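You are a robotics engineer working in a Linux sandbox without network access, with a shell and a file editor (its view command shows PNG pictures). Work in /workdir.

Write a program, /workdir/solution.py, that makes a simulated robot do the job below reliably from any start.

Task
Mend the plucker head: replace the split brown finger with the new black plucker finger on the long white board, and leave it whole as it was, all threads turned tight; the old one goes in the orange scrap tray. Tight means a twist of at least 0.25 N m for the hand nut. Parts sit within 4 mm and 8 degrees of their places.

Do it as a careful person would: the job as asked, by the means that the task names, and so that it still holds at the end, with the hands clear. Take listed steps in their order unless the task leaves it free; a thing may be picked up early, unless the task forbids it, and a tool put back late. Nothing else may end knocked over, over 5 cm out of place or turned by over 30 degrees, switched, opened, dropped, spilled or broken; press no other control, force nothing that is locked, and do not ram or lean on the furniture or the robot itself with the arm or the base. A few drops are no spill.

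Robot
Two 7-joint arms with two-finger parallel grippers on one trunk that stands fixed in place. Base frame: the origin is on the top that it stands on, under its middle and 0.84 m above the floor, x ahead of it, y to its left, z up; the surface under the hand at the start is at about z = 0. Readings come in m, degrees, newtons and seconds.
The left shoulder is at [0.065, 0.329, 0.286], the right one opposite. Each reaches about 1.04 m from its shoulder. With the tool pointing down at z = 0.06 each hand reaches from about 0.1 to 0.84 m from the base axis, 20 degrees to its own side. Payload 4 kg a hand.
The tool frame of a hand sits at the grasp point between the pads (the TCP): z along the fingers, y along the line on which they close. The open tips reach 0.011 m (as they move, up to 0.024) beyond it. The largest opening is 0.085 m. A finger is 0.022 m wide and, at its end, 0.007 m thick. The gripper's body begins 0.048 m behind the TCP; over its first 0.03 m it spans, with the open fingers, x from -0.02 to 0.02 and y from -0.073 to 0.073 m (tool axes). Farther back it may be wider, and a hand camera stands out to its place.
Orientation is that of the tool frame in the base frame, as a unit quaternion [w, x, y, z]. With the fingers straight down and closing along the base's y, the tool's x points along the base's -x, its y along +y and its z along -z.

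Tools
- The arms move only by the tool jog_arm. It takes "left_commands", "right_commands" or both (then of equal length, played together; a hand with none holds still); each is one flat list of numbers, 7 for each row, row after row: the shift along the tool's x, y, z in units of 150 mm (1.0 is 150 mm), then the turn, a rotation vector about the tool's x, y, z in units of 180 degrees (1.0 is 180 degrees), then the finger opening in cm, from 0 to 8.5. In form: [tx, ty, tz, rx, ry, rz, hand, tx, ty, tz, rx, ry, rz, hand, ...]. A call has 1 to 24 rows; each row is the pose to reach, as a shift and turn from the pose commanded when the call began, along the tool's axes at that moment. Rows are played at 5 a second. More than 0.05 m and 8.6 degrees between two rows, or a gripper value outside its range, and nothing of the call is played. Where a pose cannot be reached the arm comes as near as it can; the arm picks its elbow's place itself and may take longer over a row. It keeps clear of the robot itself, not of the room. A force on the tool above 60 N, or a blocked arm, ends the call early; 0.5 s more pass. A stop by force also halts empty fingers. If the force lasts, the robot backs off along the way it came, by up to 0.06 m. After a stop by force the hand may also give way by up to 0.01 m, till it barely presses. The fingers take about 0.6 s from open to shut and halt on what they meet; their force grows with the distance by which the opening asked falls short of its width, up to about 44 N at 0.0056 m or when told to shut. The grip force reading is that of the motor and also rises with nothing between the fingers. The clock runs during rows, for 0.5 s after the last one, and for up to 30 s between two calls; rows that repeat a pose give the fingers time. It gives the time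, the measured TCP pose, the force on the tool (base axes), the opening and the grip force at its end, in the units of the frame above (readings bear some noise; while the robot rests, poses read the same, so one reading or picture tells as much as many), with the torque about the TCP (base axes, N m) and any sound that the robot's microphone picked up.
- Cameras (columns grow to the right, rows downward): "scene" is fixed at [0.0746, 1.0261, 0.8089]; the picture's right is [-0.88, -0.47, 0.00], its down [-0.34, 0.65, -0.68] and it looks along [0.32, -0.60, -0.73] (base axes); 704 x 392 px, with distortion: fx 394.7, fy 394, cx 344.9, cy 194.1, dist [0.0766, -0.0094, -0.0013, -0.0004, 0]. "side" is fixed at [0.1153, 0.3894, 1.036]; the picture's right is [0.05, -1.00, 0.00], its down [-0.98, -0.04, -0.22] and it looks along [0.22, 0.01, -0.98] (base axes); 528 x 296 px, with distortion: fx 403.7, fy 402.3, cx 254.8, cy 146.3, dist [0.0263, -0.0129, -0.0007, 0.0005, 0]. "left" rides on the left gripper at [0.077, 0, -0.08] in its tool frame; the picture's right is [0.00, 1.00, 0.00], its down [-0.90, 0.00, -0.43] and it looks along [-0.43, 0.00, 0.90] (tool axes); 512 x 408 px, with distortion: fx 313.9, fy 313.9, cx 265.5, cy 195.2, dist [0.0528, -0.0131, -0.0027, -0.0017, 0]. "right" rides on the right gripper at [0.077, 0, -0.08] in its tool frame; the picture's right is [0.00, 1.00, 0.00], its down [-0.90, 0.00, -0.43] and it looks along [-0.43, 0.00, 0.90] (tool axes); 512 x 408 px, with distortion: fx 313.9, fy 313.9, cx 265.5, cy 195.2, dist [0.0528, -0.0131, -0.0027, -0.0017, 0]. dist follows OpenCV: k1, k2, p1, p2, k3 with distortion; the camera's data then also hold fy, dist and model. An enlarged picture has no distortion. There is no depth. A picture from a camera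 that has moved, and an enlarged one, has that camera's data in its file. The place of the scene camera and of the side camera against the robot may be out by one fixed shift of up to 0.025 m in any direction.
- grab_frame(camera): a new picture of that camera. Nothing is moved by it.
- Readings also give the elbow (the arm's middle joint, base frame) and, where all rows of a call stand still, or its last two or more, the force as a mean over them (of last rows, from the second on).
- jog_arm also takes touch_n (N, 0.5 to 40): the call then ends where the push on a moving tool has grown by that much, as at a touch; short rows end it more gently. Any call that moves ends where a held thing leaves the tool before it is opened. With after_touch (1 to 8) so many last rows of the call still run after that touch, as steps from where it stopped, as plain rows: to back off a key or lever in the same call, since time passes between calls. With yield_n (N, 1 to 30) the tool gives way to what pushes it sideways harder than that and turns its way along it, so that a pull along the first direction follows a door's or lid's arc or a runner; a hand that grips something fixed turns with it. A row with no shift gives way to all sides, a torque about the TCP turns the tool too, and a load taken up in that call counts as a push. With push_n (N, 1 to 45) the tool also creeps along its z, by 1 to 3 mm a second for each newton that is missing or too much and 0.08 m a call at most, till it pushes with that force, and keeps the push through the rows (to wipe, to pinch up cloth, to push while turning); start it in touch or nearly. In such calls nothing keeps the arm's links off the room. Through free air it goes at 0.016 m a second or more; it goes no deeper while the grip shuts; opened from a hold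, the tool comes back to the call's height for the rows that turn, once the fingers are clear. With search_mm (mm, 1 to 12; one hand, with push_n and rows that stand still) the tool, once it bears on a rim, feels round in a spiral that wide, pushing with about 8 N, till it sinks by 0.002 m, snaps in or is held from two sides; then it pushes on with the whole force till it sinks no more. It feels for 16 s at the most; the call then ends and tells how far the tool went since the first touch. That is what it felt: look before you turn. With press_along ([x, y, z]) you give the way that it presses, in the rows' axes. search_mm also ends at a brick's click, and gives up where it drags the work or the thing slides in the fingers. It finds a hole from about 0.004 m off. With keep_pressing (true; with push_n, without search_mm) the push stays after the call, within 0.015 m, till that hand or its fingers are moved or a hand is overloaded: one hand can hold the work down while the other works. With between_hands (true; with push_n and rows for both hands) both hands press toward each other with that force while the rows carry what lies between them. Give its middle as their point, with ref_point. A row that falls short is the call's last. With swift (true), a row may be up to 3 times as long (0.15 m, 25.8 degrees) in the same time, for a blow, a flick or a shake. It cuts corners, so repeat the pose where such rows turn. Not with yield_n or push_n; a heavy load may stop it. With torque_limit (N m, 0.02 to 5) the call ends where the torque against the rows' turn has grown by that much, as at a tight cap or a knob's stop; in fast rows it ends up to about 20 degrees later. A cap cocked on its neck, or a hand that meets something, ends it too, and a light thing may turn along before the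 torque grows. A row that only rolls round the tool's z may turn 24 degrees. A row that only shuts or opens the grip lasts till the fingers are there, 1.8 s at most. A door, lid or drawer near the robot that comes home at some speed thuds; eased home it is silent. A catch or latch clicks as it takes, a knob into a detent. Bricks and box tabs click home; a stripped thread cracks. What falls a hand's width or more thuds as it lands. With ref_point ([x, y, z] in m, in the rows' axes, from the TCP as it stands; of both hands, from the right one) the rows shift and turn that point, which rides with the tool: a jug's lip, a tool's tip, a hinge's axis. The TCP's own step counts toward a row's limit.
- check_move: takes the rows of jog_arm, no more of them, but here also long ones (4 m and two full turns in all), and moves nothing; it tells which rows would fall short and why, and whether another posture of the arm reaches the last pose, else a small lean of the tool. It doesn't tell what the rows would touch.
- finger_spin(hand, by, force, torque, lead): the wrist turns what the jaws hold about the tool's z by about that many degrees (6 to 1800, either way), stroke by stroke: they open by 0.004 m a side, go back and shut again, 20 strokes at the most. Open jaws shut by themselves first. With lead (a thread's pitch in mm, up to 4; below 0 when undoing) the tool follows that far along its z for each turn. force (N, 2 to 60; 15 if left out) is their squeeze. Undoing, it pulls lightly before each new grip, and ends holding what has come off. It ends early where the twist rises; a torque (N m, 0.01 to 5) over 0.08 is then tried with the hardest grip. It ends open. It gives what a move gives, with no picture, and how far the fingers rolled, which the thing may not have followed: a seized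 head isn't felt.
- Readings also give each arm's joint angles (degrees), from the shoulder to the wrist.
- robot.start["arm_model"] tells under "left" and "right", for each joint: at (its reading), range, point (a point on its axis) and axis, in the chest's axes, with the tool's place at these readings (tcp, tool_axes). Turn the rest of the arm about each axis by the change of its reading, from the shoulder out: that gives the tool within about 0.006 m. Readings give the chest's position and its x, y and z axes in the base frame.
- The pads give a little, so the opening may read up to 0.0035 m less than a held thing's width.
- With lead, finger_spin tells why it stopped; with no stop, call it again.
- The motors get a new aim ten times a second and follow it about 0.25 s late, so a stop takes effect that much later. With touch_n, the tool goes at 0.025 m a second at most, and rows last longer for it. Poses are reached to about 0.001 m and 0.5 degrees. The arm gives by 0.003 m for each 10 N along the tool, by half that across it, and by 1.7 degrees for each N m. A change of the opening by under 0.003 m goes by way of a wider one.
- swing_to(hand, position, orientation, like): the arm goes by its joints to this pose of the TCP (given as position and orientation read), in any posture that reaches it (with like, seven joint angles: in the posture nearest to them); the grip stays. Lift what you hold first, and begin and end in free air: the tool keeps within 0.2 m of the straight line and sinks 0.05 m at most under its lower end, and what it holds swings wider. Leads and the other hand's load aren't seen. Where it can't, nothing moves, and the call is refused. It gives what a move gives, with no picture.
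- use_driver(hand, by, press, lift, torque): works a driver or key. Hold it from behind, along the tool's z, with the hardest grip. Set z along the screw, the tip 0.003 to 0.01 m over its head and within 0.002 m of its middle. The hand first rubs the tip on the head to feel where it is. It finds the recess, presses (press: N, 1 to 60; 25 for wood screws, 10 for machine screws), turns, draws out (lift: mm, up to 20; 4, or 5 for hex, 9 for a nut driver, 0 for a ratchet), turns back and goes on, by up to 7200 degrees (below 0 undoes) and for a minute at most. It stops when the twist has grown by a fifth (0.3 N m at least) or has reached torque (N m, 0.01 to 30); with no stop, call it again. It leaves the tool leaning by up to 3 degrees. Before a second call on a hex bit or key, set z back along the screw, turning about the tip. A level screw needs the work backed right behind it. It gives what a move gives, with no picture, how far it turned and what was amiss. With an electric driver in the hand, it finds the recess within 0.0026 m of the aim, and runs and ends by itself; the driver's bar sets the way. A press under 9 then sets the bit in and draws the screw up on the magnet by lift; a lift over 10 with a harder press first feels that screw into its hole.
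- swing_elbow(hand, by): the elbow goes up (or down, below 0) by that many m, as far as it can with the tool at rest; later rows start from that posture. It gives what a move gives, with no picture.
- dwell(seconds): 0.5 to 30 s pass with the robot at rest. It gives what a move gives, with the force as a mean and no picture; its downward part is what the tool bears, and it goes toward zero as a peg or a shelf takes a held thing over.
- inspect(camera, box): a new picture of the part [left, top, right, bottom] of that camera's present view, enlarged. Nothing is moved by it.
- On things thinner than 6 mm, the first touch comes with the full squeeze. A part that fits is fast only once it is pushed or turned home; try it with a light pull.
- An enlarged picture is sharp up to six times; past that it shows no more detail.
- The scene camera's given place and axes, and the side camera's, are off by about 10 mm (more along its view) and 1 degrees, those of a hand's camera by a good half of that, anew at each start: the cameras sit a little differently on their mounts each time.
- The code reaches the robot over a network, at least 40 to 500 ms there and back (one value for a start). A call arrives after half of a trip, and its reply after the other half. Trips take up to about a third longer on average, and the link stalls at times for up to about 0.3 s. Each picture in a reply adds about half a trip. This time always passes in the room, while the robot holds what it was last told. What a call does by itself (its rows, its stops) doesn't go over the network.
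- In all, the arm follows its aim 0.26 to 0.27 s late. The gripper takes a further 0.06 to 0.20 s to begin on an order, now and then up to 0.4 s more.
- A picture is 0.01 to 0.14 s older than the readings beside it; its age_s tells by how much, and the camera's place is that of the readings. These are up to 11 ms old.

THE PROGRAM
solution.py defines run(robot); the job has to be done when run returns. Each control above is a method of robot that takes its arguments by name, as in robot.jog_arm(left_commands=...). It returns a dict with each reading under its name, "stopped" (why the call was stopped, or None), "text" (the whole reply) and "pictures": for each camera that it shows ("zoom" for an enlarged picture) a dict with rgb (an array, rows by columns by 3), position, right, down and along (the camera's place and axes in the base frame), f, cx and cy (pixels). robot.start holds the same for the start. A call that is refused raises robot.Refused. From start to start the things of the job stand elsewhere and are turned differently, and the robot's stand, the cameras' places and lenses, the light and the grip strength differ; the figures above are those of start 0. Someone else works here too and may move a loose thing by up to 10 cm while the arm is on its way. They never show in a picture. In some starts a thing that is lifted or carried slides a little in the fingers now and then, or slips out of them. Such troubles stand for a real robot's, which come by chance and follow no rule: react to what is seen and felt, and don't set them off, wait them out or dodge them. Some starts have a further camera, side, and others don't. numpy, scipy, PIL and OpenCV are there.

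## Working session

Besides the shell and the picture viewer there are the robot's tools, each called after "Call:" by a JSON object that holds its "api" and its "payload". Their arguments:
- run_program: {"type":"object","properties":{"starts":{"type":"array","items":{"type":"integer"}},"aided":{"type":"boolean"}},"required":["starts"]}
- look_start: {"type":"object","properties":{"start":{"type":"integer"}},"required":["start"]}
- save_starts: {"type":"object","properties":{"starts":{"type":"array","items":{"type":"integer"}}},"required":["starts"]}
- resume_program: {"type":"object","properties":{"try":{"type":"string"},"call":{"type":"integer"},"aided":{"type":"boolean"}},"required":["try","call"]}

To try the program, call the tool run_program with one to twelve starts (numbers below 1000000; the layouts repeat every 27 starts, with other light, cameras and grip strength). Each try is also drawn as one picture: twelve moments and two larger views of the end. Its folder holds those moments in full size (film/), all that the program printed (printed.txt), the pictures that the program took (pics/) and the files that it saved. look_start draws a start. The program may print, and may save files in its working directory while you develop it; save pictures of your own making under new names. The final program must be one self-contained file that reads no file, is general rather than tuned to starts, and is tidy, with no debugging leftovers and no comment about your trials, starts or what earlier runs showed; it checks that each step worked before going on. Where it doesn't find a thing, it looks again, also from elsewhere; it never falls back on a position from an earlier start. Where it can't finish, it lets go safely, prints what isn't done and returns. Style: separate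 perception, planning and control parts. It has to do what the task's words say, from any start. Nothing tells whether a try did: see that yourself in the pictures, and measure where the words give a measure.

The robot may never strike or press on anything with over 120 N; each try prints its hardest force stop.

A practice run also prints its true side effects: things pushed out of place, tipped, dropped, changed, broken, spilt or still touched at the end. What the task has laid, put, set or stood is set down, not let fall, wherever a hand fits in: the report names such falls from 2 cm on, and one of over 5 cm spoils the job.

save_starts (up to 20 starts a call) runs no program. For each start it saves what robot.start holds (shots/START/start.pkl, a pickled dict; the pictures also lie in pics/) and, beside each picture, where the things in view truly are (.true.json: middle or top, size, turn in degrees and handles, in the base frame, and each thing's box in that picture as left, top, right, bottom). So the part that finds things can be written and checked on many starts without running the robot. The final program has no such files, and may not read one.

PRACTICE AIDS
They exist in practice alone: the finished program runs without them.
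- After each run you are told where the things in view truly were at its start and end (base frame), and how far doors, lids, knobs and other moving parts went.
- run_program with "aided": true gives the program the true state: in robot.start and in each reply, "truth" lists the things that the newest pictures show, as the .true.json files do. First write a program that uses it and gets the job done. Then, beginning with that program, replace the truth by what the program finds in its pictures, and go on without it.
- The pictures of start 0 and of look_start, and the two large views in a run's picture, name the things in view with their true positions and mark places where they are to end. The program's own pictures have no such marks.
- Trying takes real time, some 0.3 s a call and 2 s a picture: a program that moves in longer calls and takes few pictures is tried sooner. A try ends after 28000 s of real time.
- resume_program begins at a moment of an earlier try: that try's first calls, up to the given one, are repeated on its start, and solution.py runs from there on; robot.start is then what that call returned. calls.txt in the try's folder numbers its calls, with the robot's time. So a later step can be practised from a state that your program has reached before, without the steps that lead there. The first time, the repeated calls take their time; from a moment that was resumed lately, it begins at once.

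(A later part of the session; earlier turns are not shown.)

```bash
cd /workdir && cat src/c_plan.py
```

```text
# ======================================================================================
# Planning: what to do next, where to hold a part, and ways that the arm can go
# ======================================================================================

JAW_GAP = 0.011             # how much wider than a part the jaws open
WIDE_OPEN = 0.085
READY_JOINTS = np.array([0.0, -12, 0, 130, 0, 40, 0])
SHELF_HEIGHT = 0.44
LID_THICKNESS = 0.009       # allowed for whatever may lie on the tray's rim
SPINS = range(0, 360, 15)
ASIDE, IN_PLACE = "aside", "in its place"


def next_step(bench):
    """The part to move next and where it goes, or None when the job is done."""
    swapped = bench.in_tray(OLD) and bench.fitted(NEW)
    if bench.plate_astray:
        return (NUT if bench.fitted(NUT, above=0.03) else PLATE), ASIDE
    if swapped and bench.fitted(PLATE):
        return None if bench.fitted(NUT) and bench.tight else (NUT, IN_PLACE)
    if bench.fitted(NUT) and bench.parts[NEW].tilt > 8:
        return NEW, ASIDE    # stand it up while there is still room on the board
    if bench.lies_on(NUT, HUB) or bench.lies_on(NUT, PLATE):
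        return NUT, ASIDE
    if swapped or bench.fitted(PLATE):
        return PLATE, (IN_PLACE if swapped else ASIDE)
    return (NEW if bench.in_tray(OLD) else OLD), IN_PLACE


def free_spins(part):
    """Turns about its own axis that make no difference to a part. The plate goes back as it was."""
    return (0,) if part is PLATE else SPINS


def shelf_front(y):
    """Shelves overhang the back of the counter, deeper on the left."""
    return np.interp(y, [0.40, 0.46], [0.430, 0.398])


def shelf_gap(points):
    return np.hypot((shelf_front(points[:, 1]) - points[:, 0]).clip(0), (SHELF_HEIGHT - points[:, 2]).clip(0)).min()


def wrist_limit(y):
    """How far ahead the wrist may come."""
    return shelf_front(y) - 0.053


def rise_needed(points, obstacles, beside, above):
    """How far the points must go up to pass upright cylinders (x, y, radius, top) with these margins."""
    near = np.linalg.norm(points[:, None, :2] - obstacles[:, :2], axis=-1) < obstacles[:, 2] + beside
    return max((np.where(near, obstacles[:, 3], -1) + above - points[:, 2:]).max(), 0)


def spread_out(places, merits, distance):
    """The best of the places that are more than this distance apart, the best first."""
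    chosen = []
    for place in places[np.argsort(-merits)]:
        if all(level_distance(place, other) > distance for other in chosen):
            chosen.append(place)
    return chosen


@dataclass
class Posture:
    stance: np.ndarray
    joints: np.ndarray

    @property
    def cramped(self):
        """Whether the wrist is so straight or so twisted that it may flip over as the tool moves on."""
        return self.joints[5] < 10 or abs(self.joints[4]) > 100


@dataclass
class Way:
    ready: Posture      # the posture to swing into first, or None
    waypoints: list     # through free air
    end: Posture


class Body:
    """Points on the hand and on what it holds, in the tool frame. A held part is given room to slide."""

    def __init__(self, width, part=None, grip=None):
        self.points = np.vstack([hand_points(width)] + ([grip.apply(part.points)] if part else []))
        self.headroom = 0.035 if part else 0.018


class ArmModel:
    """An arm's kinematics, to foresee how its joints will follow the tool."""

    def __init__(self, start, side):
        model = start["arm_model"][side]
        chest = pose_from(start["chest position"], start["chest axes"])
        self.rest, self.range = np.array(model["at"]), np.array(model["range"])
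        self.points, self.axes = chest.apply(model["point"]), np.array(model["axis"]) @ chest.R.T
        self.tool = chest @ pose_from(model["tcp"], model["tool_axes"])
        self.shoulder, self.hand_length = self.points[1], np.linalg.norm(self.tool.p - self.points[5])

    def forward(self, joints):
        """The tool's pose, and a point on and the direction of each joint's axis."""
        link, points, axes = Pose(), [], []
        for point, axis, angle in zip(self.points, self.axes, joints - self.rest):
            points.append(link.apply(point))
            axes.append(link.R @ axis)
            turn = rotation(axis * angle)
            link = link @ Pose(point - turn @ point, turn)
        return link @ self.tool, np.array(points), np.array(axes)

    def wrist(self, tool):
        return tool.p - self.hand_length * tool.axis

    def outwards(self, place):
        return bearing(place - self.shoulder)

    def stance(self, tool):
        """The tool's stance with the wrist as little wound up as it can be."""
        return stance_of(tool, self.outwards(self.wrist(tool)))

    def ready(self, facing=0.0):
        """The arm unwound, its elbow up and its hand well above the bench."""
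        joints = READY_JOINTS - facing * np.eye(7)[0]
        return Posture(self.stance(self.forward(joints)[0]), joints)

    def reaches(self, tool):
        wrist = self.wrist(tool)
        return (tool.tilt > 123 and 0.253 < np.linalg.norm(wrist - self.shoulder) < 0.7
                and wrist[0] <= wrist_limit(wrist[1]))

    def near_shelf(self, tool, elbow):
        wrist = self.wrist(tool)
        return (wrist[0] > wrist_limit(wrist[1]) + 0.006
                or shelf_gap(np.linspace(elbow, wrist, 4)[:2]) < 0.078
                or shelf_gap(np.linspace(wrist, tool.p, 7)[:4]) < 0.047
                or shelf_gap(tool.apply(CAMERA_BOX)) < 0.012)

    def can_swing(self, joints, goal):
        """Whether turning all joints evenly to the goal takes the hand on a flat, high arc, off the shelves."""
        links = [self.forward(between) for between in np.linspace(joints, goal, 15)]
        arc = np.array([tool.p for tool, _, _ in links])
        chord = np.linspace(arc[0], arc[-1], len(arc))
        return (np.linalg.norm(arc - chord, axis=1).max() < 0.17
                and arc[:, 2].min() > max(chord[:, 2].min() - 0.035, 0.18)
                and not any(self.near_shelf(tool, points[3]) for tool, points, _ in links[1:]))

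    def swings(self, joints, goal):
        """Joint angles to swing through to the goal, by way of a posture in between if need be, or None."""
        if self.can_swing(joints, goal):
            return [goal]
        detours = product((0, -20, 20, -40, 40), (0, -10, 10, -20), [0], (0, 8, -12), [0], [0], [0])
        for via in (joints + goal) / 2 + sorted(detours, key=np.linalg.norm):
            if (np.abs(via) < self.range[:, 1]).all() and self.can_swing(joints, via) and self.can_swing(via, goal):
                return [via, goal]
        return None

    def follow(self, posture, waypoints):
        """The posture after going through the waypoints, or None if a joint or the shelf forbids it."""
        stance, joints = posture.stance, posture.joints
        limits = np.maximum(self.range[:, 1] - 3, np.abs(joints) + 4)
        for waypoint in waypoints:
            for stance in blend(stance, waypoint, 0.015, 5):
                goal, before = pose_of(stance), joints
                for _ in range(2):
                    tool, points, axes = self.forward(joints)
                    slopes = np.hstack([np.cross(axes, tool.p - points), axes])
                    error = np.r_[goal.p - tool.p, cv2.Rodrigues(goal.R @ tool.R.T)[0].ravel()]
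                    joints = joints + np.degrees(slopes @ np.linalg.solve(slopes.T @ slopes + 1e-4 * np.eye(6), error))
                strained = (np.abs(joints) > limits).any() or np.abs(joints - before).max() > 20
                if strained or self.near_shelf(goal, points[3]):
                    return None
        return Posture(stance, joints)


class Planner:
    """Chooses holds, places and ways from what is known of the bench."""

    def __init__(self, arm, bench):
        self.arm, self.bench = arm, bench
        self.missed = []    # tool poses at which a grasp has failed

    def obstacles(self, floor, but=()):
        """Upright cylinders (x, y, radius, top) round the floor, the arm's column and the known things."""
        rows = [[0, 0, 10, floor], [*self.arm.shoulder[:2], 0.06, 0.2]]
        for shape, pose in self.bench.things(but):
            for piece in map(pose.apply, shape.pieces):
                middle = piece.mean(0)[:2]
                rows.append([*middle, np.linalg.norm(piece[:, :2] - middle, axis=1).max(), piece[:, 2].max()])
        if self.bench.tray:
            rows += [[x, y, 0.005, self.bench.level + TRAY_RIM + LID_THICKNESS] for x, y in self.bench.tray.edge[::3]]
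        return np.array(rows)

    def clear(self, stances, body, but=()):
        """The stances, each raised till the body is well clear of everything."""
        obstacles = self.obstacles(self.bench.level + 0.006, but)
        return [raised(stance, rise_needed(pose_of(stance).apply(body.points), obstacles, 0.018, body.headroom))
                for stance in stances]

    def routes(self, start, goal, body, but=()):
        """Lists of waypoints through free air to the clear stance over the goal, the lowest first."""
        start, goal = self.clear([start, goal], body, but)
        line = blend(start, goal, 0.015, 6)
        heights = np.array(self.clear(line, body, but))[:, 2]
        if np.allclose(heights, line[:, 2]):
            yield [start, goal]
        for height in max(start[2], *heights) + np.array([0, 0.04, 0.09]):
            yield [start, raised(start, height - start[2]), raised(goal, height - goal[2]), goal]

    def way(self, posture, stances, body, but=(), down=False):
        """A way to above the first of the stances that the arm can get to, or come down into.

        If this posture is cramped or there is no way from it, the way begins with a swing into a ready one.
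        """
        stances = list(islice(stances, 8))
        for swing, goal in product([True] if posture.cramped else [False, True], stances):
            ready = self.arm.ready(self.arm.outwards(self.arm.wrist(pose_of(goal)))) if swing else None
            start = ready or posture
            for waypoints in self.routes(start.stance, goal, body, but):
                end = self.arm.follow(start, waypoints + [goal] * down)
                if end:
                    return Way(ready, waypoints, end)
        return None

    def viewpoints(self, mount, target, distance, turn, leans, aside=0.0):
        """Stances from which the camera sees the target, turned by so much from looking straight outwards."""
        for lean in leans:
            axes = tool_rotation(self.arm.outwards(target) + turn, lean)
            tool = Pose(target - axes @ mount.apply(distance * np.array([aside, -0.1, 1])), axes)
            wrist = self.arm.wrist(tool)
            tool.p[0] -= np.clip(wrist[0] + 0.004 - wrist_limit(wrist[1]), 0, 0.2 * distance)
            if self.arm.reaches(tool):
                yield self.arm.stance(tool)

    def holds(self, part, pose, grip, spins):
        """Stances in which the hand can hold the part in this pose with this grip, the best first."""
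        tools = [pose.spun(spin) @ grip.inverse() for spin in spins]
        tools = [tool for tool in tools if abs(tool.R[2, 1]) < 0.3 and self.arm.reaches(tool)]
        if not tools:
            return []
        floor = min(self.bench.level, max(part.lowest(pose), self.bench.level - BOARD_THICKNESS))
        obstacles, hand = self.obstacles(floor, but=[part]), hand_points(part.width + JAW_GAP)
        choices = []
        for tool in tools:
            stance, points = self.arm.stance(tool), tool.apply(hand)
            tightness = sum(rise_needed(points, obstacles, beside, 0.001) > 0 for beside in (0.002, 0.005, 0.009))
            wound = abs(stance[5] - self.arm.outwards(self.arm.wrist(tool)))
            if tightness < 3 and wound < 165:
                cost = tightness + wound / 90 + 6 * abs(tool.R[2, 1]) + 25 * self.bench.overhang(points)
                choices.append((cost, stance))
        return [stance for _, stance in sorted(choices, key=lambda pair: pair[0])]

    def placing(self, posture, part, grip, goals):
        """A way to hold the gripped part in the first of the goals that can be reached."""
        stances = (stance for goal in goals for stance in self.holds(part, goal, grip, free_spins(part))[:4])
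        return self.way(posture, stances, Body(part.width, part, grip), but=[part], down=True)

    def grasping(self, posture, part, goals, slant):
        """A way to grasp the part so that it can then be brought to one of the goals."""
        pose = self.bench.parts[part]
        for grip in part.grips(slant):
            stances = [stance for stance in self.holds(part, pose, grip, SPINS)
                       if not any(alike(stance, other, 0.008, 35) for other in self.missed)]
            if stances and any(self.holds(part, goal, grip, SPINS) for goal in goals):
                way = self.way(posture, stances, Body(part.width + JAW_GAP), down=True)
                if way and self.placing(way.end, part, pose_of(way.end.stance).inverse() @ pose, goals):
                    return way
        return None

    def free_places(self, part):
        """Places on the board near the head, with the distance from each to a known thing and to anything at all."""
        rows = self.bench.room[np.linalg.norm(self.bench.room[:, :2] - self.bench.hub.p[:2], axis=1) < 0.3]
        known = self.obstacles(0, but=[part])[1:]
        apart = (np.linalg.norm(rows[:, None, :2] - known[:, :2], axis=-1) - known[:, 2]).min(1)
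        return np.c_[rows[:, :2], np.full(len(rows), self.bench.level)], apart, np.minimum(rows[:, 2], apart)

    def spots(self, part):
        """Free places to stand a part on, the best first. The roomiest is kept for the plate."""
        places, apart, room = self.free_places(part)
        reach = np.linalg.norm((places - self.arm.shoulder)[:, :2], axis=1)
        usable = (reach > 0.25) & (places[:, 0] < wrist_limit(places[:, 1]) - 0.01)
        if part is PLATE:
            usable &= (apart > part.radius + 0.006) & (room > 0.7 * part.radius)
        else:
            if self.bench.lies_on(PLATE, HUB):
                kept = places[np.argmax(room * usable)]
                room = np.minimum(room, np.linalg.norm(places - kept, axis=1) - PLATE.radius)
            usable &= room > 0.03
        merit = room.clip(0, part.radius + 0.04) - 0.1 * np.linalg.norm(places - self.bench.hub.p, axis=1)
        return spread_out(places[usable], merit[usable], 0.04)[:8]

    def places(self, part):
        """Poses in which the part is where the job wants it. The split finger goes in as flat as it can."""
        if part is not OLD:
            return [self.bench.seat(part)]
        floor = np.r_[self.bench.tray.middle, self.bench.level + TRAY_FLOOR]
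        tilts = (OLD.lying, 55, 40) if self.bench.tray.depth(floor) > 0.045 else ()
        return [OLD.resting(floor, attitude(tilt, self.arm.outwards(floor) + 180 + way))
                for tilt, way in [*product(tilts, (0, -30, 30, -60, 60, 180, 120, -120)), (0, 0)]]

    def upright_rests(self, part):
        return [part.resting(spot, attitude(0, self.bench.hub.spin)) for spot in self.spots(part)]

    def lying_rests(self, part):
        """Poses on its side on the bare board, the roomiest first."""
        if part is PLATE:
            return []
        places, _, room = self.free_places(part)
        poses = [part.resting(spot, attitude(part.lying, way)) for way in range(0, 360, 30)
                 for spot in spread_out(places[room > 0.022], room[room > 0.022], 0.028)]
        gaps = room[cKDTree(places).query([pose.apply(part.points) for pose in poses])[1]].min(1) if poses else []
        return [poses[k] for k in np.argsort(gaps)[::-1] if gaps[k] > 0.008]

    def handy_rests(self, part):
        """Those lying rests from which the part can be taken up again and stood upright."""
        grips = [grip for grip in part.grips(55) if grip.tilt < 128]

        def handy(pose):
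            if self.bench.overhang(pose.apply([0.09 * UP])):
                return False
            stances = (stance for grip in grips for stance in self.holds(part, pose, grip, (0, 180)))
            return self.way(self.arm.ready(), islice(stances, 2), Body(part.width + JAW_GAP), but=[part], down=True)

        return list(islice(filter(handy, self.lying_rests(part)), 30))
```

```bash
cd /workdir && cat src/d_arm.py
```

```text
# ======================================================================================
# Control: moving the arm, and the things it does by feel
# ======================================================================================

MOST_ROWS = 24
TIGHTENING_TORQUE = 0.45    # N m; the job asks for at least 0.25


class Arm:
    """One arm, moved in stances of the base frame."""

    def __init__(self, robot, side):
        self.robot, self.side, self.reading = robot, side, robot.start
        self.model = ArmModel(robot.start, side)
        self.opening = min(self.width, WIDE_OPEN)
        self.load = None    # the part that should be in the jaws

    def _read(self, name):
        return np.array(self.reading[f"{self.side}_{name}"])

    @property
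    def width(self):
        return float(self._read("gripper_width"))

    @property
    def tool(self):
        w, x, y, z = self._read("orientation")
        return Pose(self._read("position"), Rotation.from_quat([x, y, z, w]).as_matrix())

    @property
    def joints(self):
        return self._read("joint angles")

    @property
    def stance(self):
        joints, outwards = self.joints, bearing(self.model.wrist(self.tool) - self.model.shoulder)
        return stance_of(self.tool, outwards - joints[6] - joints[4] * np.cos(np.radians(joints[5])))

    @property
    def posture(self):
        return Posture(self.stance, self.joints)

    def picture(self):
        return self.robot.grab_frame(camera=self.side)["pictures"][self.side]["rgb"]

    def _call(self, tool, **arguments):
        """Use one of the robot's tools; returns why it stopped early, if it did."""
        try:
            self.reading = getattr(self.robot, tool)(**arguments)
        except self.robot.Refused as refusal:
            raise Refusal(f"{tool} was refused: {refusal}") from refusal
        stopped = self.reading["stopped"] or ""
        if self.load and (self.width < 0.5 * self.load.width or "left the tool" in stopped):
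            part, self.load = self.load, None
            raise Setback(f"the {part.name} slipped out of the jaws")
        return stopped

    def _play(self, stances, **options):
        here, rows = self.tool.inverse(), []
        for stance in stances:
            row = here @ pose_of(stance)
            rows += [*row.p / 0.15, *rotation_vector(row.R) / 180, 100 * self.opening]
        return self._call("jog_arm", **{f"{self.side}_commands": [float(number) for number in rows]}, **options)

    def move(self, goal, step=0.035, **limits):
        """Go straight to the stance. With a limit on force or torque, returns whether that ended the move."""
        stances = blend(self.stance, goal, step)
        for first in range(0, len(stances), MOST_ROWS):
            stopped = self._play(stances[first:first + MOST_ROWS], **limits)
            if stopped and limits and "blocked" not in stopped:
                return True
            if stopped:
                raise Setback(stopped)
        return False

    def make_sure_of(self, goal, within):
        if np.linalg.norm(goal[:3] - self.tool.p) > within:
            raise Setback("the arm fell short")

    def settle(self, goal):
        """Take out the small error that a move leaves."""
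        for _ in range(3):
            if np.linalg.norm(goal[:3] - self.tool.p) > 0.0008:
                self.move(self.stance + 0.85 * (goal - self.stance))
        self.make_sure_of(goal, 0.003)

    def line_up(self, goal):
        """Settle straight above the stance."""
        self.settle(raised(goal, self.tool.p[2] - goal[2]))

    def feel(self, height, force):
        """Go slowly up or down to the height; returns whether something was met on the way."""
        return self.move(raised(self.stance, height - self.tool.p[2]), step=0.004, touch_n=force)

    def grip(self, opening):
        self.opening = opening
        self._play([self.stance])

    def let_go(self):
        self.load = None
        self.grip(min(self.width + JAW_GAP, WIDE_OPEN))

    def swing(self, goal):
        """Turn the joints evenly to the goal, in hops so short that the arm takes no way of its own."""
        hops = int(np.ceil(np.abs(goal - self.joints).max() / (35 if self.load else 55)))
        for joints in np.linspace(self.joints, goal, hops + 1)[1:]:
            tool = self.model.forward(joints)[0]
            x, y, z, w = Rotation.from_matrix(tool.R).as_quat().tolist()
            stopped = self._call("swing_to", hand=self.side, position=tool.p.tolist(), orientation=[w, x, y, z],
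                                 like=joints.tolist())
            if stopped:
                raise Setback(stopped)

    def _downwards(self):
        return (self.tool.R.T @ -UP).tolist()

    def feel_for_hole(self):
        """Press the held part down and circle with it till it sinks in."""
        self._play([self.stance] * 2, push_n=8, search_mm=4, press_along=self._downwards())

    def held_fast(self):
        """Whether what the jaws hold resists a light pull."""
        return self.move(raised(self.stance, 0.006), step=0.0015, touch_n=7)

    def _spin(self, by, **options):
        """Turn the nut along its thread, stroke by stroke; the jaws are open afterwards unless it came off."""
        self.load = None
        stopped = self._call("finger_spin", hand=self.side, by=by, lead=float(np.sign(by)) * 1000 * THREAD_PITCH,
                             force=25, **options)
        self.opening = 0.0 if "still held" in stopped else self.width
        return stopped

    def unscrew(self, seat_height):
        """Undo the nut between the shut jaws till it comes away. seat_height is the TCP's when it is tight."""
        for _ in range(7):
            if not self.held_fast():
                return
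            loose = self.tool.p[2] > seat_height + 0.003
            self._spin(-1800, **({"torque": 0.3} if loose else {}))
            self.grip(0)
            self.load = NUT
        self.let_go()
        raise Setback("the nut does not come off")

    def start_thread(self):
        """Turn the held nut on the stud's end, pressing lightly, till its thread has caught."""
        for _ in range(3):
            start = self.stance
            for _ in range(2):
                self._play(blend(self.stance, self.stance - [0, 0, 0, 0, 0, 90], 1), push_n=5, torque_limit=0.3)
            if self.held_fast():
                return
            self.feel(start[2] - 0.002, 3)
            self.let_go()
            self.move(start)
            self.grip(0)
            self.load = NUT
        raise Setback("the nut's thread does not catch")

    def tighten(self):
        """Run the nut down till the twist has risen to the tightening torque."""
        for _ in range(7):
            if "rose to the torque" in self._spin(1800, torque=TIGHTENING_TORQUE):
                return
        raise Setback("the nut does not come tight")
```

```bash
cd /workdir && cat src/e_job.py; cat build.sh; cat suffix.py; cat tmp/exp3.py
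```

```text
# ======================================================================================
# The job: look, choose a step, do it, and look again
# ======================================================================================

MOST_STEPS = 36
MOST_SETBACKS = 6   # in a row


class Job:
    def __init__(self, robot):
        self.robot, self.arm, self.bench = robot, Arm(robot, "left"), Bench()
        self.camera = Camera(robot.start["pictures"]["left"], self.arm.tool)
        self.planner = Planner(self.arm.model, self.bench)
        self.grip = None        # pose of the held part in the tool frame
        self.last_seen = {}     # where to look first for a part whose pose is not known

    # ---- Getting about

    def go(self, way):
        if way.ready:
            self.get_ready(way.ready)
        for passed, waypoint in zip([self.arm.stance] + way.waypoints, way.waypoints):
            if not alike(waypoint, self.arm.stance, 0.004, 2):
                self.arm.make_sure_of(passed, 0.012)
                self.arm.move(waypoint)

    @property
    def body(self):
        return Body(max(self.arm.width, self.arm.opening), self.arm.load, self.grip)

    def travel(self, stances):
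        """Go through free air to the first of the stances that can be reached, or clear above it."""
        way = self.planner.way(self.arm.posture, stances, self.body)
        if way:
            self.go(way)
        return way is not None

    def rise(self):
        """Go straight up till the hand and what it holds are clear of everything."""
        self.arm.move(*self.planner.clear([self.arm.stance], self.body))

    def get_ready(self, posture=None):
        """Rise, draw back from the shelves and unwind the arm."""
        arm = self.arm
        posture = posture or arm.model.ready()
        if arm.tool.p[2] < 0.135:
            arm.move(raised(arm.stance, 0.14 - arm.tool.p[2]))
        back, up = np.clip([arm.model.wrist(arm.tool)[0] - 0.31, 0.22 - arm.tool.p[2]], 0, [0.06, 0.1])
        if back + up > 0.015:
            arm.move(raised(arm.stance, up) - [back, 0, 0, 0, 0, 0])
        if not arm.model.swings(arm.joints, posture.joints):
            arm.move(posture.stance)
        if np.abs(arm.joints - posture.joints).max() > 5:
            try:
                for joints in arm.model.swings(arm.joints, posture.joints) or ():
                    arm.swing(joints)
            except Refusal:
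                arm.move(posture.stance)

    def park_idle_arm(self):
        """Draw the right hand back to its own side."""
        idle = Arm(self.robot, "right")
        idle.move(np.r_[0.30, min(idle.tool.p[1], -0.3), max(idle.tool.p[2], 0.33), idle.stance[3:]])

    # ---- Looking

    def look(self):
        return View(self.camera, self.arm.picture(), self.arm.tool, self.arm.width)

    def look_at(self, target, distance, angles):
        """Views of the target, one for each (turn, leans, aside) that the arm can reach."""
        if self.arm.opening < WIDE_OPEN:
            self.arm.grip(WIDE_OPEN)
        return [self.look() for angle in angles
                if self.travel(self.planner.viewpoints(self.camera.mount, target, distance, *angle))]

    def look_closely(self, target, distance):
        """Two views of the target from its two sides."""
        return self.look_at(target, distance, [(0, (8, 20, 32, 44, -8, -20), aside) for aside in (-0.25, 0.25)])

    def look_round(self, target):
        """Views of the target from all the sides that the arm can get to."""
        return self.look_at(target, 0.25, [(-80, (-12, 0), 0), (-40, (15,), 0), (0, (0, 10), 0),
                                           (40, (15,), 0), (80, (-12, 0), 0)])

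    def look_over_bench(self, wide=False):
        """Views along the board; wide ones take in the counter before and behind it."""
        self.get_ready()
        targets = [(0.38, y) for y in (0.12, 0.33, 0.54, 0.75)]
        if wide:
            targets = [(0.5, y) for y in (0.05, 0.3, 0.55, 0.8)] + [(0.24, y) for y in (0.8, 0.55, 0.3, 0.05)]
        return [view for x, y in targets for view in self.look_at(
            np.array([x, y, 0]), 0.36, [(-0.6 * self.arm.model.outwards([x, y, 0]), (24, 10, 36, 0), 0)])]

    def shows(self, views, part):
        """Whether the views still show the part where it is thought to be."""
        sights = [Sight(view, part.colour, self.bench.things(but=[part])) for view in views]
        return match(part, self.bench.parts[part], sights) > WEAK_MATCH

    def find_head(self):
        """Find the whole head and its split finger, and fit the camera's mount on the way."""
        for wide in (False, True):
            views = self.look_over_bench(wide)
            head = find_whole_head(views, self.bench.level)
            if head is not None:
                break
        else:
            raise Setback("the plucker head is not in sight")
        close = self.look_round(head + PLATE.seat * UP)
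        head = calibrate(self.camera, views + close, head)
        hub = find_hub(close, self.bench, Pose(head), covered=True)
        odd = hub and odd_sockets(close, hub, covered=True)
        if not odd:
            raise Setback("the split finger is not in sight")
        self.bench.hub = hub.spun(45 * odd[0])
        self.bench.parts.update({part: self.bench.seat(part) for part in (OLD, PLATE, NUT)})
        return views

    def check_head(self):
        """Look at the head again: where it stands, what is on it, and which socket lacks a black finger."""
        bench = self.bench
        on_head = [part for part in (PLATE, NUT, OLD, NEW) if bench.lies_on(part, HUB)]
        covered = bench.fitted(PLATE)
        self.get_ready()
        for distance in (0.25, 0.38, 0.25):
            views = self.look_closely(bench.hub.p + 0.05 * UP, distance)
            hub = find_hub(views, bench, bench.hub, covered)
            if hub:
                shift, moved = hub @ bench.hub.inverse(), level_distance(hub.p, bench.hub.p)
                bench.hub = hub
                bench.parts.update({part: shift @ bench.parts[part] for part in on_head})
                if distance < 0.3 and moved < 0.02:
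                    break
        if hub is None:
            raise Setback("the head is not where it was")
        odd = odd_sockets(views, hub, covered)
        if odd and 0 not in odd and (covered or not bench.lies_on(NUT, HUB)):
            bench.hub = hub.spun(45 * odd[0])
            bench.parts.update({part: bench.seat(part) for part in on_head if part is OLD})
        for part in on_head:
            hidden = covered and part in (OLD, NEW) and bench.fitted(part)
            if not hidden and not self.spot(part, views, bench.parts[part]):
                self.forget(part)
            if bench.fitted(part):
                bench.parts[part] = bench.seat(part)

    def check_tray(self, views):
        """Find the tray, or note that it has moved."""
        bench = self.bench
        tray = find_tray(views, bench.level) or bench.tray or find_tray(self.look_over_bench(wide=True), bench.level)
        if tray is None:
            raise Setback("the scrap tray is not in sight")
        if not (bench.tray and bench.tray.takes_in(tray)):
            bench.tray = tray

    def forget(self, part):
        if part in self.bench.parts:
            self.last_seen[part] = self.bench.parts.pop(part)

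    def spot(self, part, views, expected, least=GOOD_MATCH):
        """Note the part's pose if the views show it; returns that pose."""
        found = find_part(part, views, self.bench, expected, least)
        if not found:
            return None
        turned = wrap(found[0].spin - self.bench.hub.spin)
        self.bench.parts[part] = found[0].spun(wrap(turned, 45) - turned) if part is PLATE else found[0]
        return self.bench.parts[part]

    def guesses(self, part, views, least):
        """Poses where the part may be: where it was last, then from ever wider looks."""
        def best_in(views):
            return find_part(part, views, self.bench, least=least)[:3]

        if part in self.last_seen:
            yield self.last_seen[part]
        yield from best_in(views or self.look_over_bench())
        self.get_ready()
        yield from best_in(self.look_round(self.bench.hub.p + 0.05 * UP))
        yield from best_in(self.look_over_bench(wide=True))

    def confirm(self, part, guess, least):
        """Look for the part from close by the guess; returns whether its exact pose is known now."""
        for _ in range(2):
            close = self.look_closely(guess.p, 0.2 + 0.6 * part.radius)
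            pose = self.spot(part, close, guess, least) if len(close) > 1 else None
            if pose is None or level_distance(pose.p, guess.p) < 0.04:
                return pose is not None
            self.forget(part)
            guess = pose
        return False

    def locate(self, part, views=None):
        """Find a part's exact pose. Only if nothing looks quite like it does a poorer match count."""
        self.forget(part)
        for least in (GOOD_MATCH, FAIR_MATCH):
            if any(self.confirm(part, guess, least) for guess in self.guesses(part, views, least)):
                return
        raise Setback(f"the {part.name} is not to be found")

    def take_stock(self):
        """Bring all that is known up to date."""
        bench = self.bench
        first = bench.hub is None
        views = self.find_head() if first else self.look_over_bench()
        self.check_tray(views)
        for part in list(bench.parts):
            if not bench.lies_on(part, HUB) and not self.shows(views, part):
                self.forget(part)
        if PLATE not in bench.parts:
            self.locate(PLATE, views)
        bench.note_room(measure_room(views, bench.level))
        if not first and not bench.plate_astray:
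            self.check_head()
        for part in (PLATE, NUT, NEW, OLD):
            if part not in bench.parts and (part is PLATE or not bench.plate_astray):
                self.locate(part, views)

    # ---- Handling

    def look_at_grip(self):
        """See whether the held part has slid between the pads."""
        self.grip = check_grip(self.arm.load, self.grip, self.look(), self.bench) or self.grip

    def grasp(self, part, way):
        """Come down over the part, make sure that it is still there, and shut the jaws on it."""
        arm, pose, stance = self.arm, self.bench.parts[part], way.end.stance
        arm.grip(part.width + JAW_GAP)
        self.go(way)
        arm.line_up(stance)
        if not self.shows([self.look()], part):
            raise Setback(f"the {part.name} is not where it was")
        self.planner.missed.append(stance)
        if not arm.feel(stance[2], 3):
            arm.settle(stance)
        elif arm.tool.p[2] < stance[2] + 0.004:
            arm.settle(raised(stance, arm.tool.p[2] + 0.0015 - stance[2]))
        else:
            raise Setback(f"the hand met something on its way down to the {part.name}")
        self.forget(part)
        arm.grip(0)
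        if abs(arm.width - part.width) > 0.007:
            raise Setback(f"the jaws did not close on the {part.name} as they should")
        self.planner.missed.pop()
        self.grip = arm.tool.inverse() @ pose
        self.grip.p[1] = 0
        arm.load = part

    def lift(self, slowly):
        """Raise the held part clear of everything, feeling for a snag on the first stretch."""
        if self.arm.feel(self.arm.tool.p[2] + slowly, 10):
            part = self.arm.load
            self.arm.let_go()
            raise Setback(f"the {part.name} is stuck")
        self.rise()
        self.look_at_grip()

    def bring(self, goals):
        """Carry the held part till it is clear above the first goal that can be reached; returns the stance there."""
        for arrived in (False, True):
            way = self.planner.placing(self.arm.posture, self.arm.load, self.grip, goals)
            if way is None:
                raise Setback(f"there is no way to set the {self.arm.load.name} down")
            self.go(way)
            if not arrived:
                self.look_at_grip()
        self.arm.line_up(way.end.stance)
        return way.end.stance

    def release(self):
        """Let go of the held part and get clear of it. Off the head, it is to be looked at anew."""
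        part = self.arm.load
        self.bench.parts[part] = self.arm.tool @ self.grip
        self.arm.let_go()
        self.rise()
        if not self.bench.lies_on(part, HUB):
            self.forget(part)

    def set_down(self, goals):
        """Lower the held part till it touches, and let go of it."""
        stance = self.bring(goals)
        if not self.arm.feel(stance[2] - 0.025, 3) or self.arm.tool.p[2] > stance[2] + 0.015:
            raise Setback(f"the {self.arm.load.name} did not come to rest")
        self.release()

    def insert(self, depth):
        """Slide the held part down towards its seat till only `depth` is left of the way."""
        arm, part = self.arm, self.arm.load
        for _ in range(3):
            stance = self.bring([self.bench.seat(part)])
            if not arm.feel(stance[2] + part.entry + 0.005, 4):
                arm.line_up(stance)
                met = arm.feel(stance[2] + depth - 0.008, 4)
                if met and arm.tool.p[2] > stance[2] + depth + 0.004:
                    arm.feel_for_hole()
                if met and arm.tool.p[2] < stance[2] + depth + 0.005:
                    return
            self.lift(max(stance[2] + part.entry - arm.tool.p[2], 0) + 0.004)
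        raise Setback(f"the {part.name} does not go in")

    def seat_held_part(self):
        """Put the held part where the job wants it."""
        part = self.arm.load
        if part is OLD:
            self.set_down(self.planner.places(OLD))
        elif part is NUT:
            self.insert(THREAD_LENGTH)
            self.arm.start_thread()
            self.tighten_nut()
        else:
            self.insert(0)
            self.release()

    def tighten_nut(self):
        self.arm.tighten()
        self.bench.tight = True
        self.bench.parts[NUT] = self.bench.seat(NUT)
        self.rise()

    def move_part(self, part, where):
        """Take a part to where it should go, or else to a rest from which the next hold will get it there."""
        bench, planner = self.bench, self.planner
        on_stud, on_head = part is NUT and bench.fitted(NUT, above=0.02), bench.lies_on(part, HUB)
        choices = [(planner.places, {NUT: 0, OLD: 180}.get(part, 35))] if where is IN_PLACE else []
        choices += [(planner.upright_rests, 60), (planner.handy_rests, 180), (planner.lying_rests, 180)]
        for goals_of, slant in choices:
            goals = goals_of(part)
            way = planner.grasping(self.arm.posture, part, goals, 0 if on_stud else slant)
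            if way:
                break
        else:
            planner.missed.clear()
            if part is NUT and not on_stud and bench.fitted(PLATE) and bench.lies_on(NUT, PLATE):
                return self.move_part(PLATE, ASIDE)    # carry it out from among the fingers
            raise Setback(f"there is no way to take hold of the {part.name}")
        self.grasp(part, way)
        if on_stud:
            was_tight, bench.tight = bench.tight, False
            if where is IN_PLACE and not was_tight and self.arm.held_fast():
                return self.tighten_nut()
            self.arm.unscrew((bench.seat(NUT) @ self.grip.inverse()).p[2])
        self.lift(part.entry if on_head else 0.008)
        if goals_of == planner.places:
            self.seat_held_part()
        else:
            self.set_down(goals)

    # ---- The whole

    def lower_anyhow(self):
        """Set the held part down as it hangs, on a free spot if the arm can get to one."""
        stance, held = self.arm.stance, self.arm.tool @ self.grip
        self.travel(stance + np.r_[(spot - held.p)[:2], 0, 0, 0, 0] for spot in self.planner.spots(self.arm.load))
        self.arm.feel(0, 3)
        self.release()

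    def recover(self):
        """After a setback: set down what is still held, and get the hand clear."""
        part, planner = self.arm.load, self.planner
        if part:
            try:
                self.lift(0.008)
                self.set_down(planner.upright_rests(part) + planner.handy_rests(part) + planner.lying_rests(part))
            except Setback:
                if self.arm.load:
                    self.lower_anyhow()
        self.arm.let_go()
        self.get_ready()

    def undone(self):
        """What the job still lacks."""
        bench = self.bench
        if bench.hub is None or bench.tray is None:
            return ["the head and the tray are not both found"]
        return [text for done, text in ((bench.in_tray(OLD), "the split finger is not in the tray"),
                                        (bench.fitted(NEW), "the new finger is not fitted"),
                                        (bench.fitted(PLATE), "the plate is not on"),
                                        (bench.fitted(NUT) and bench.tight, "the nut is not tight")) if not done]

    def run(self):
        self.park_idle_arm()
        setbacks = 0
        for _ in range(MOST_STEPS):
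            try:
                if setbacks:
                    self.recover()
                self.take_stock()
                step = next_step(self.bench)
                if step is None:
                    break
                part, where = step
                print(f"Putting the {part.name} {where}.")
                if not self.bench.lies_on(part, HUB):
                    self.locate(part)
                self.move_part(part, where)
                setbacks = 0
            except Setback as setback:
                print(f"Setback: {setback}.")
                setbacks += 1
                if setbacks == MOST_SETBACKS:
                    break
        try:
            self.recover()
        except Setback as setback:
            print(f"The hand could not be drawn clear: {setback}.")
        lacking = self.undone()
        print("Not done: " + "; ".join(lacking) + "." if lacking else "The plucker head is mended.")


def run(robot):
    Job(robot).run()
#!/bin/bash
cd /workdir; cat src/[a-e]_*.py "$@" > solution.py; python3 -m py_compile solution.py && wc -l solution.py


# ---------------------------------------------------------------- development only
import pickle, time, traceback, functools
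np.set_printoptions(suppress=True, precision=1, linewidth=250)
LOG = open('log.txt', 'w'); SHOTS = open('shots.pkl', 'wb'); DEV = dict(n=0, depth=0, truth=None, setbacks=0, calls=0)
NAMES = {'split brown finger': OLD, 'black plucker finger': NEW, 'hand nut': NUT, 'finger plate': PLATE, 'plucker hub': HUB}
def log(*a): print(' ' * DEV['depth'], *a, file=LOG); LOG.flush()
def fmt(x):
    if isinstance(x, Pose): return f'<{x.p*1000} t{x.tilt:.1f}>{bearing(x.axis):.0f} s{x.spin:.0f}>'
    if isinstance(x, Way): return ('READY ' if x.ready else '') + fmt(x.end.stance)
    if isinstance(x, Posture): return ''
    if isinstance(x, Tray): return f'tray {x.middle*1000} {x.depth(x.middle)*1000:.0f}'
    if isinstance(x, Shape): return x.name
    if isinstance(x, np.ndarray): return str(np.r_[x[:3] * 1000, x[3:]])
    if isinstance(x, (list, tuple)): return '[' + ', '.join(fmt(i) for i in x[:3]) + (f' ..{len(x)}]' if len(x) > 3 else ']')
    if isinstance(x, View): return f'v{x.n}'
    if isinstance(x, float): return f'{x:.4f}'
    return str(x)[:40]
def true(part, near=None):
    c = [t for t in DEV['truth'] or [] if NAMES.get(t['name']) is part and 'centre' in t]
    if part is NEW:
        ring = [np.array([.37, .33]) + 0.068 * heading(22.5 + 45 * k)[:2] for k in range(8) if k != 3]
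        c = [t for t in c if min(np.hypot(*(np.array(t['centre'][:2]) - r)) for r in ring) > 0.008 or t['centre'][2] > 0.07]
    return [(t['centre'], t['tilt'], t['yaw']) for t in c]
_call0 = Arm._call
def _call(self, tool, **a):
    DEV['calls'] += 1
    try: return _call0(self, tool, **a)
    finally:
        r = self.reading; k = self.side
        rows = len(a.get(k + '_commands', [])) // 7
        log('#%d' % DEV['calls'], tool, rows or '', {x: y for x, y in a.items() if x in ('touch_n', 'push_n', 'search_mm', 'by', 'torque', 'torque_limit')} or '', 't', r['t'], fmt(self.stance), 'w', self.width, 'F', r[k + '_ft_force'], 'J', self.joints.round().astype(int), (r['stopped'] or '')[:90])
Arm._call = _call
def picture(self):
    DEV['calls'] += 1
    r = self.robot.grab_frame(camera=self.side); DEV['truth'] = r.get('truth'); DEV['pic'] = r['pictures'][self.side]
    return DEV['pic']['rgb']
Arm.picture = picture
_look0 = Job.look
def look(self):
    v = _look0(self); v.n = DEV['n']; DEV['n'] += 1; b = self.bench; pr = lambda p: p and (p.p, p.R)
    pickle.dump(dict(n=v.n, pic=DEV['pic'], p=v.tool.p, R=v.tool.R, w=self.arm.width, truth=DEV['truth'], mount=pr(self.camera.mount), hub=pr(b.hub), tray=b.tray and b.tray.cells,
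                     parts={k.name: pr(p) for k, p in b.parts.items()}, load=self.arm.load and self.arm.load.name, grip=pr(self.grip)), SHOTS); SHOTS.flush()
    log('#%d' % DEV['calls'], 'LOOK', v.n); return v
Job.look = look
def traced(owner, name, after=None):
    f = getattr(owner, name) if owner else globals()[name]
    @functools.wraps(f)
    def g(*a, **k):
        args = [x for x in a if not isinstance(x, (Job, Arm, Planner, Bench, Camera))]
        if owner in (Job, Arm): log('>', name, *map(fmt, args))
        DEV['depth'] += 1; t = time.time()
        try: out = f(*a, **k)
        except Setback as e:
            log('SETBACK', e); raise
        finally: DEV['depth'] -= 1
        if owner not in (Job, Arm): log('=', name, *map(fmt, args), '->', fmt(out), f'({time.time() - t:.1f}s)')
        if after: after(out, *a)
        return out
    setattr(owner, name, g) if owner else globals().__setitem__(name, g)
def fit_log(out, part, views, bench, *a, **k):
    log('  TRUE', true(part), 'match', [round(match(part, p, [Sight(v, part.colour, bench.things(but=[part])) for v in views]), 2) for p in out])
def grip_log(out, part, grip, view, bench): log('  TRUE', true(part), 'was', fmt(view.tool @ grip), 'now', out and fmt(view.tool @ out))
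for n in 'get_ready look_over_bench find_head check_head locate grasp lift bring release set_down insert move_part recover take_stock'.split(): traced(Job, n)
for n in 'unscrew start_thread tighten feel_for_hole'.split(): traced(Arm, n)
for n in 'find_whole_head calibrate find_tray odd_sockets'.split(): traced(None, n)
traced(None, 'find_hub', lambda *a: log('  TRUE', true(HUB)))
traced(None, 'find_part', fit_log); traced(None, 'check_grip', grip_log)
traced(Planner, 'grasping')
_recover0 = Job.recover
class Enough(Exception): pass
def recover(self):
    DEV['setbacks'] += 1
    if DEV['setbacks'] > DEV_SETBACKS: raise Enough
    _recover0(self)
Job.recover = recover
DEV_SETBACKS = 8
_run0 = run
def run(robot):
    try: _run0(robot)
    except Enough: print('ENOUGH')
    except Exception:
        log(traceback.format_exc()); print(traceback.format_exc()[-500:])
_next0 = next_step
def next_step(bench):
    step = _next0(bench)
    if step and step[0] is NUT: raise Enough
    return step
```

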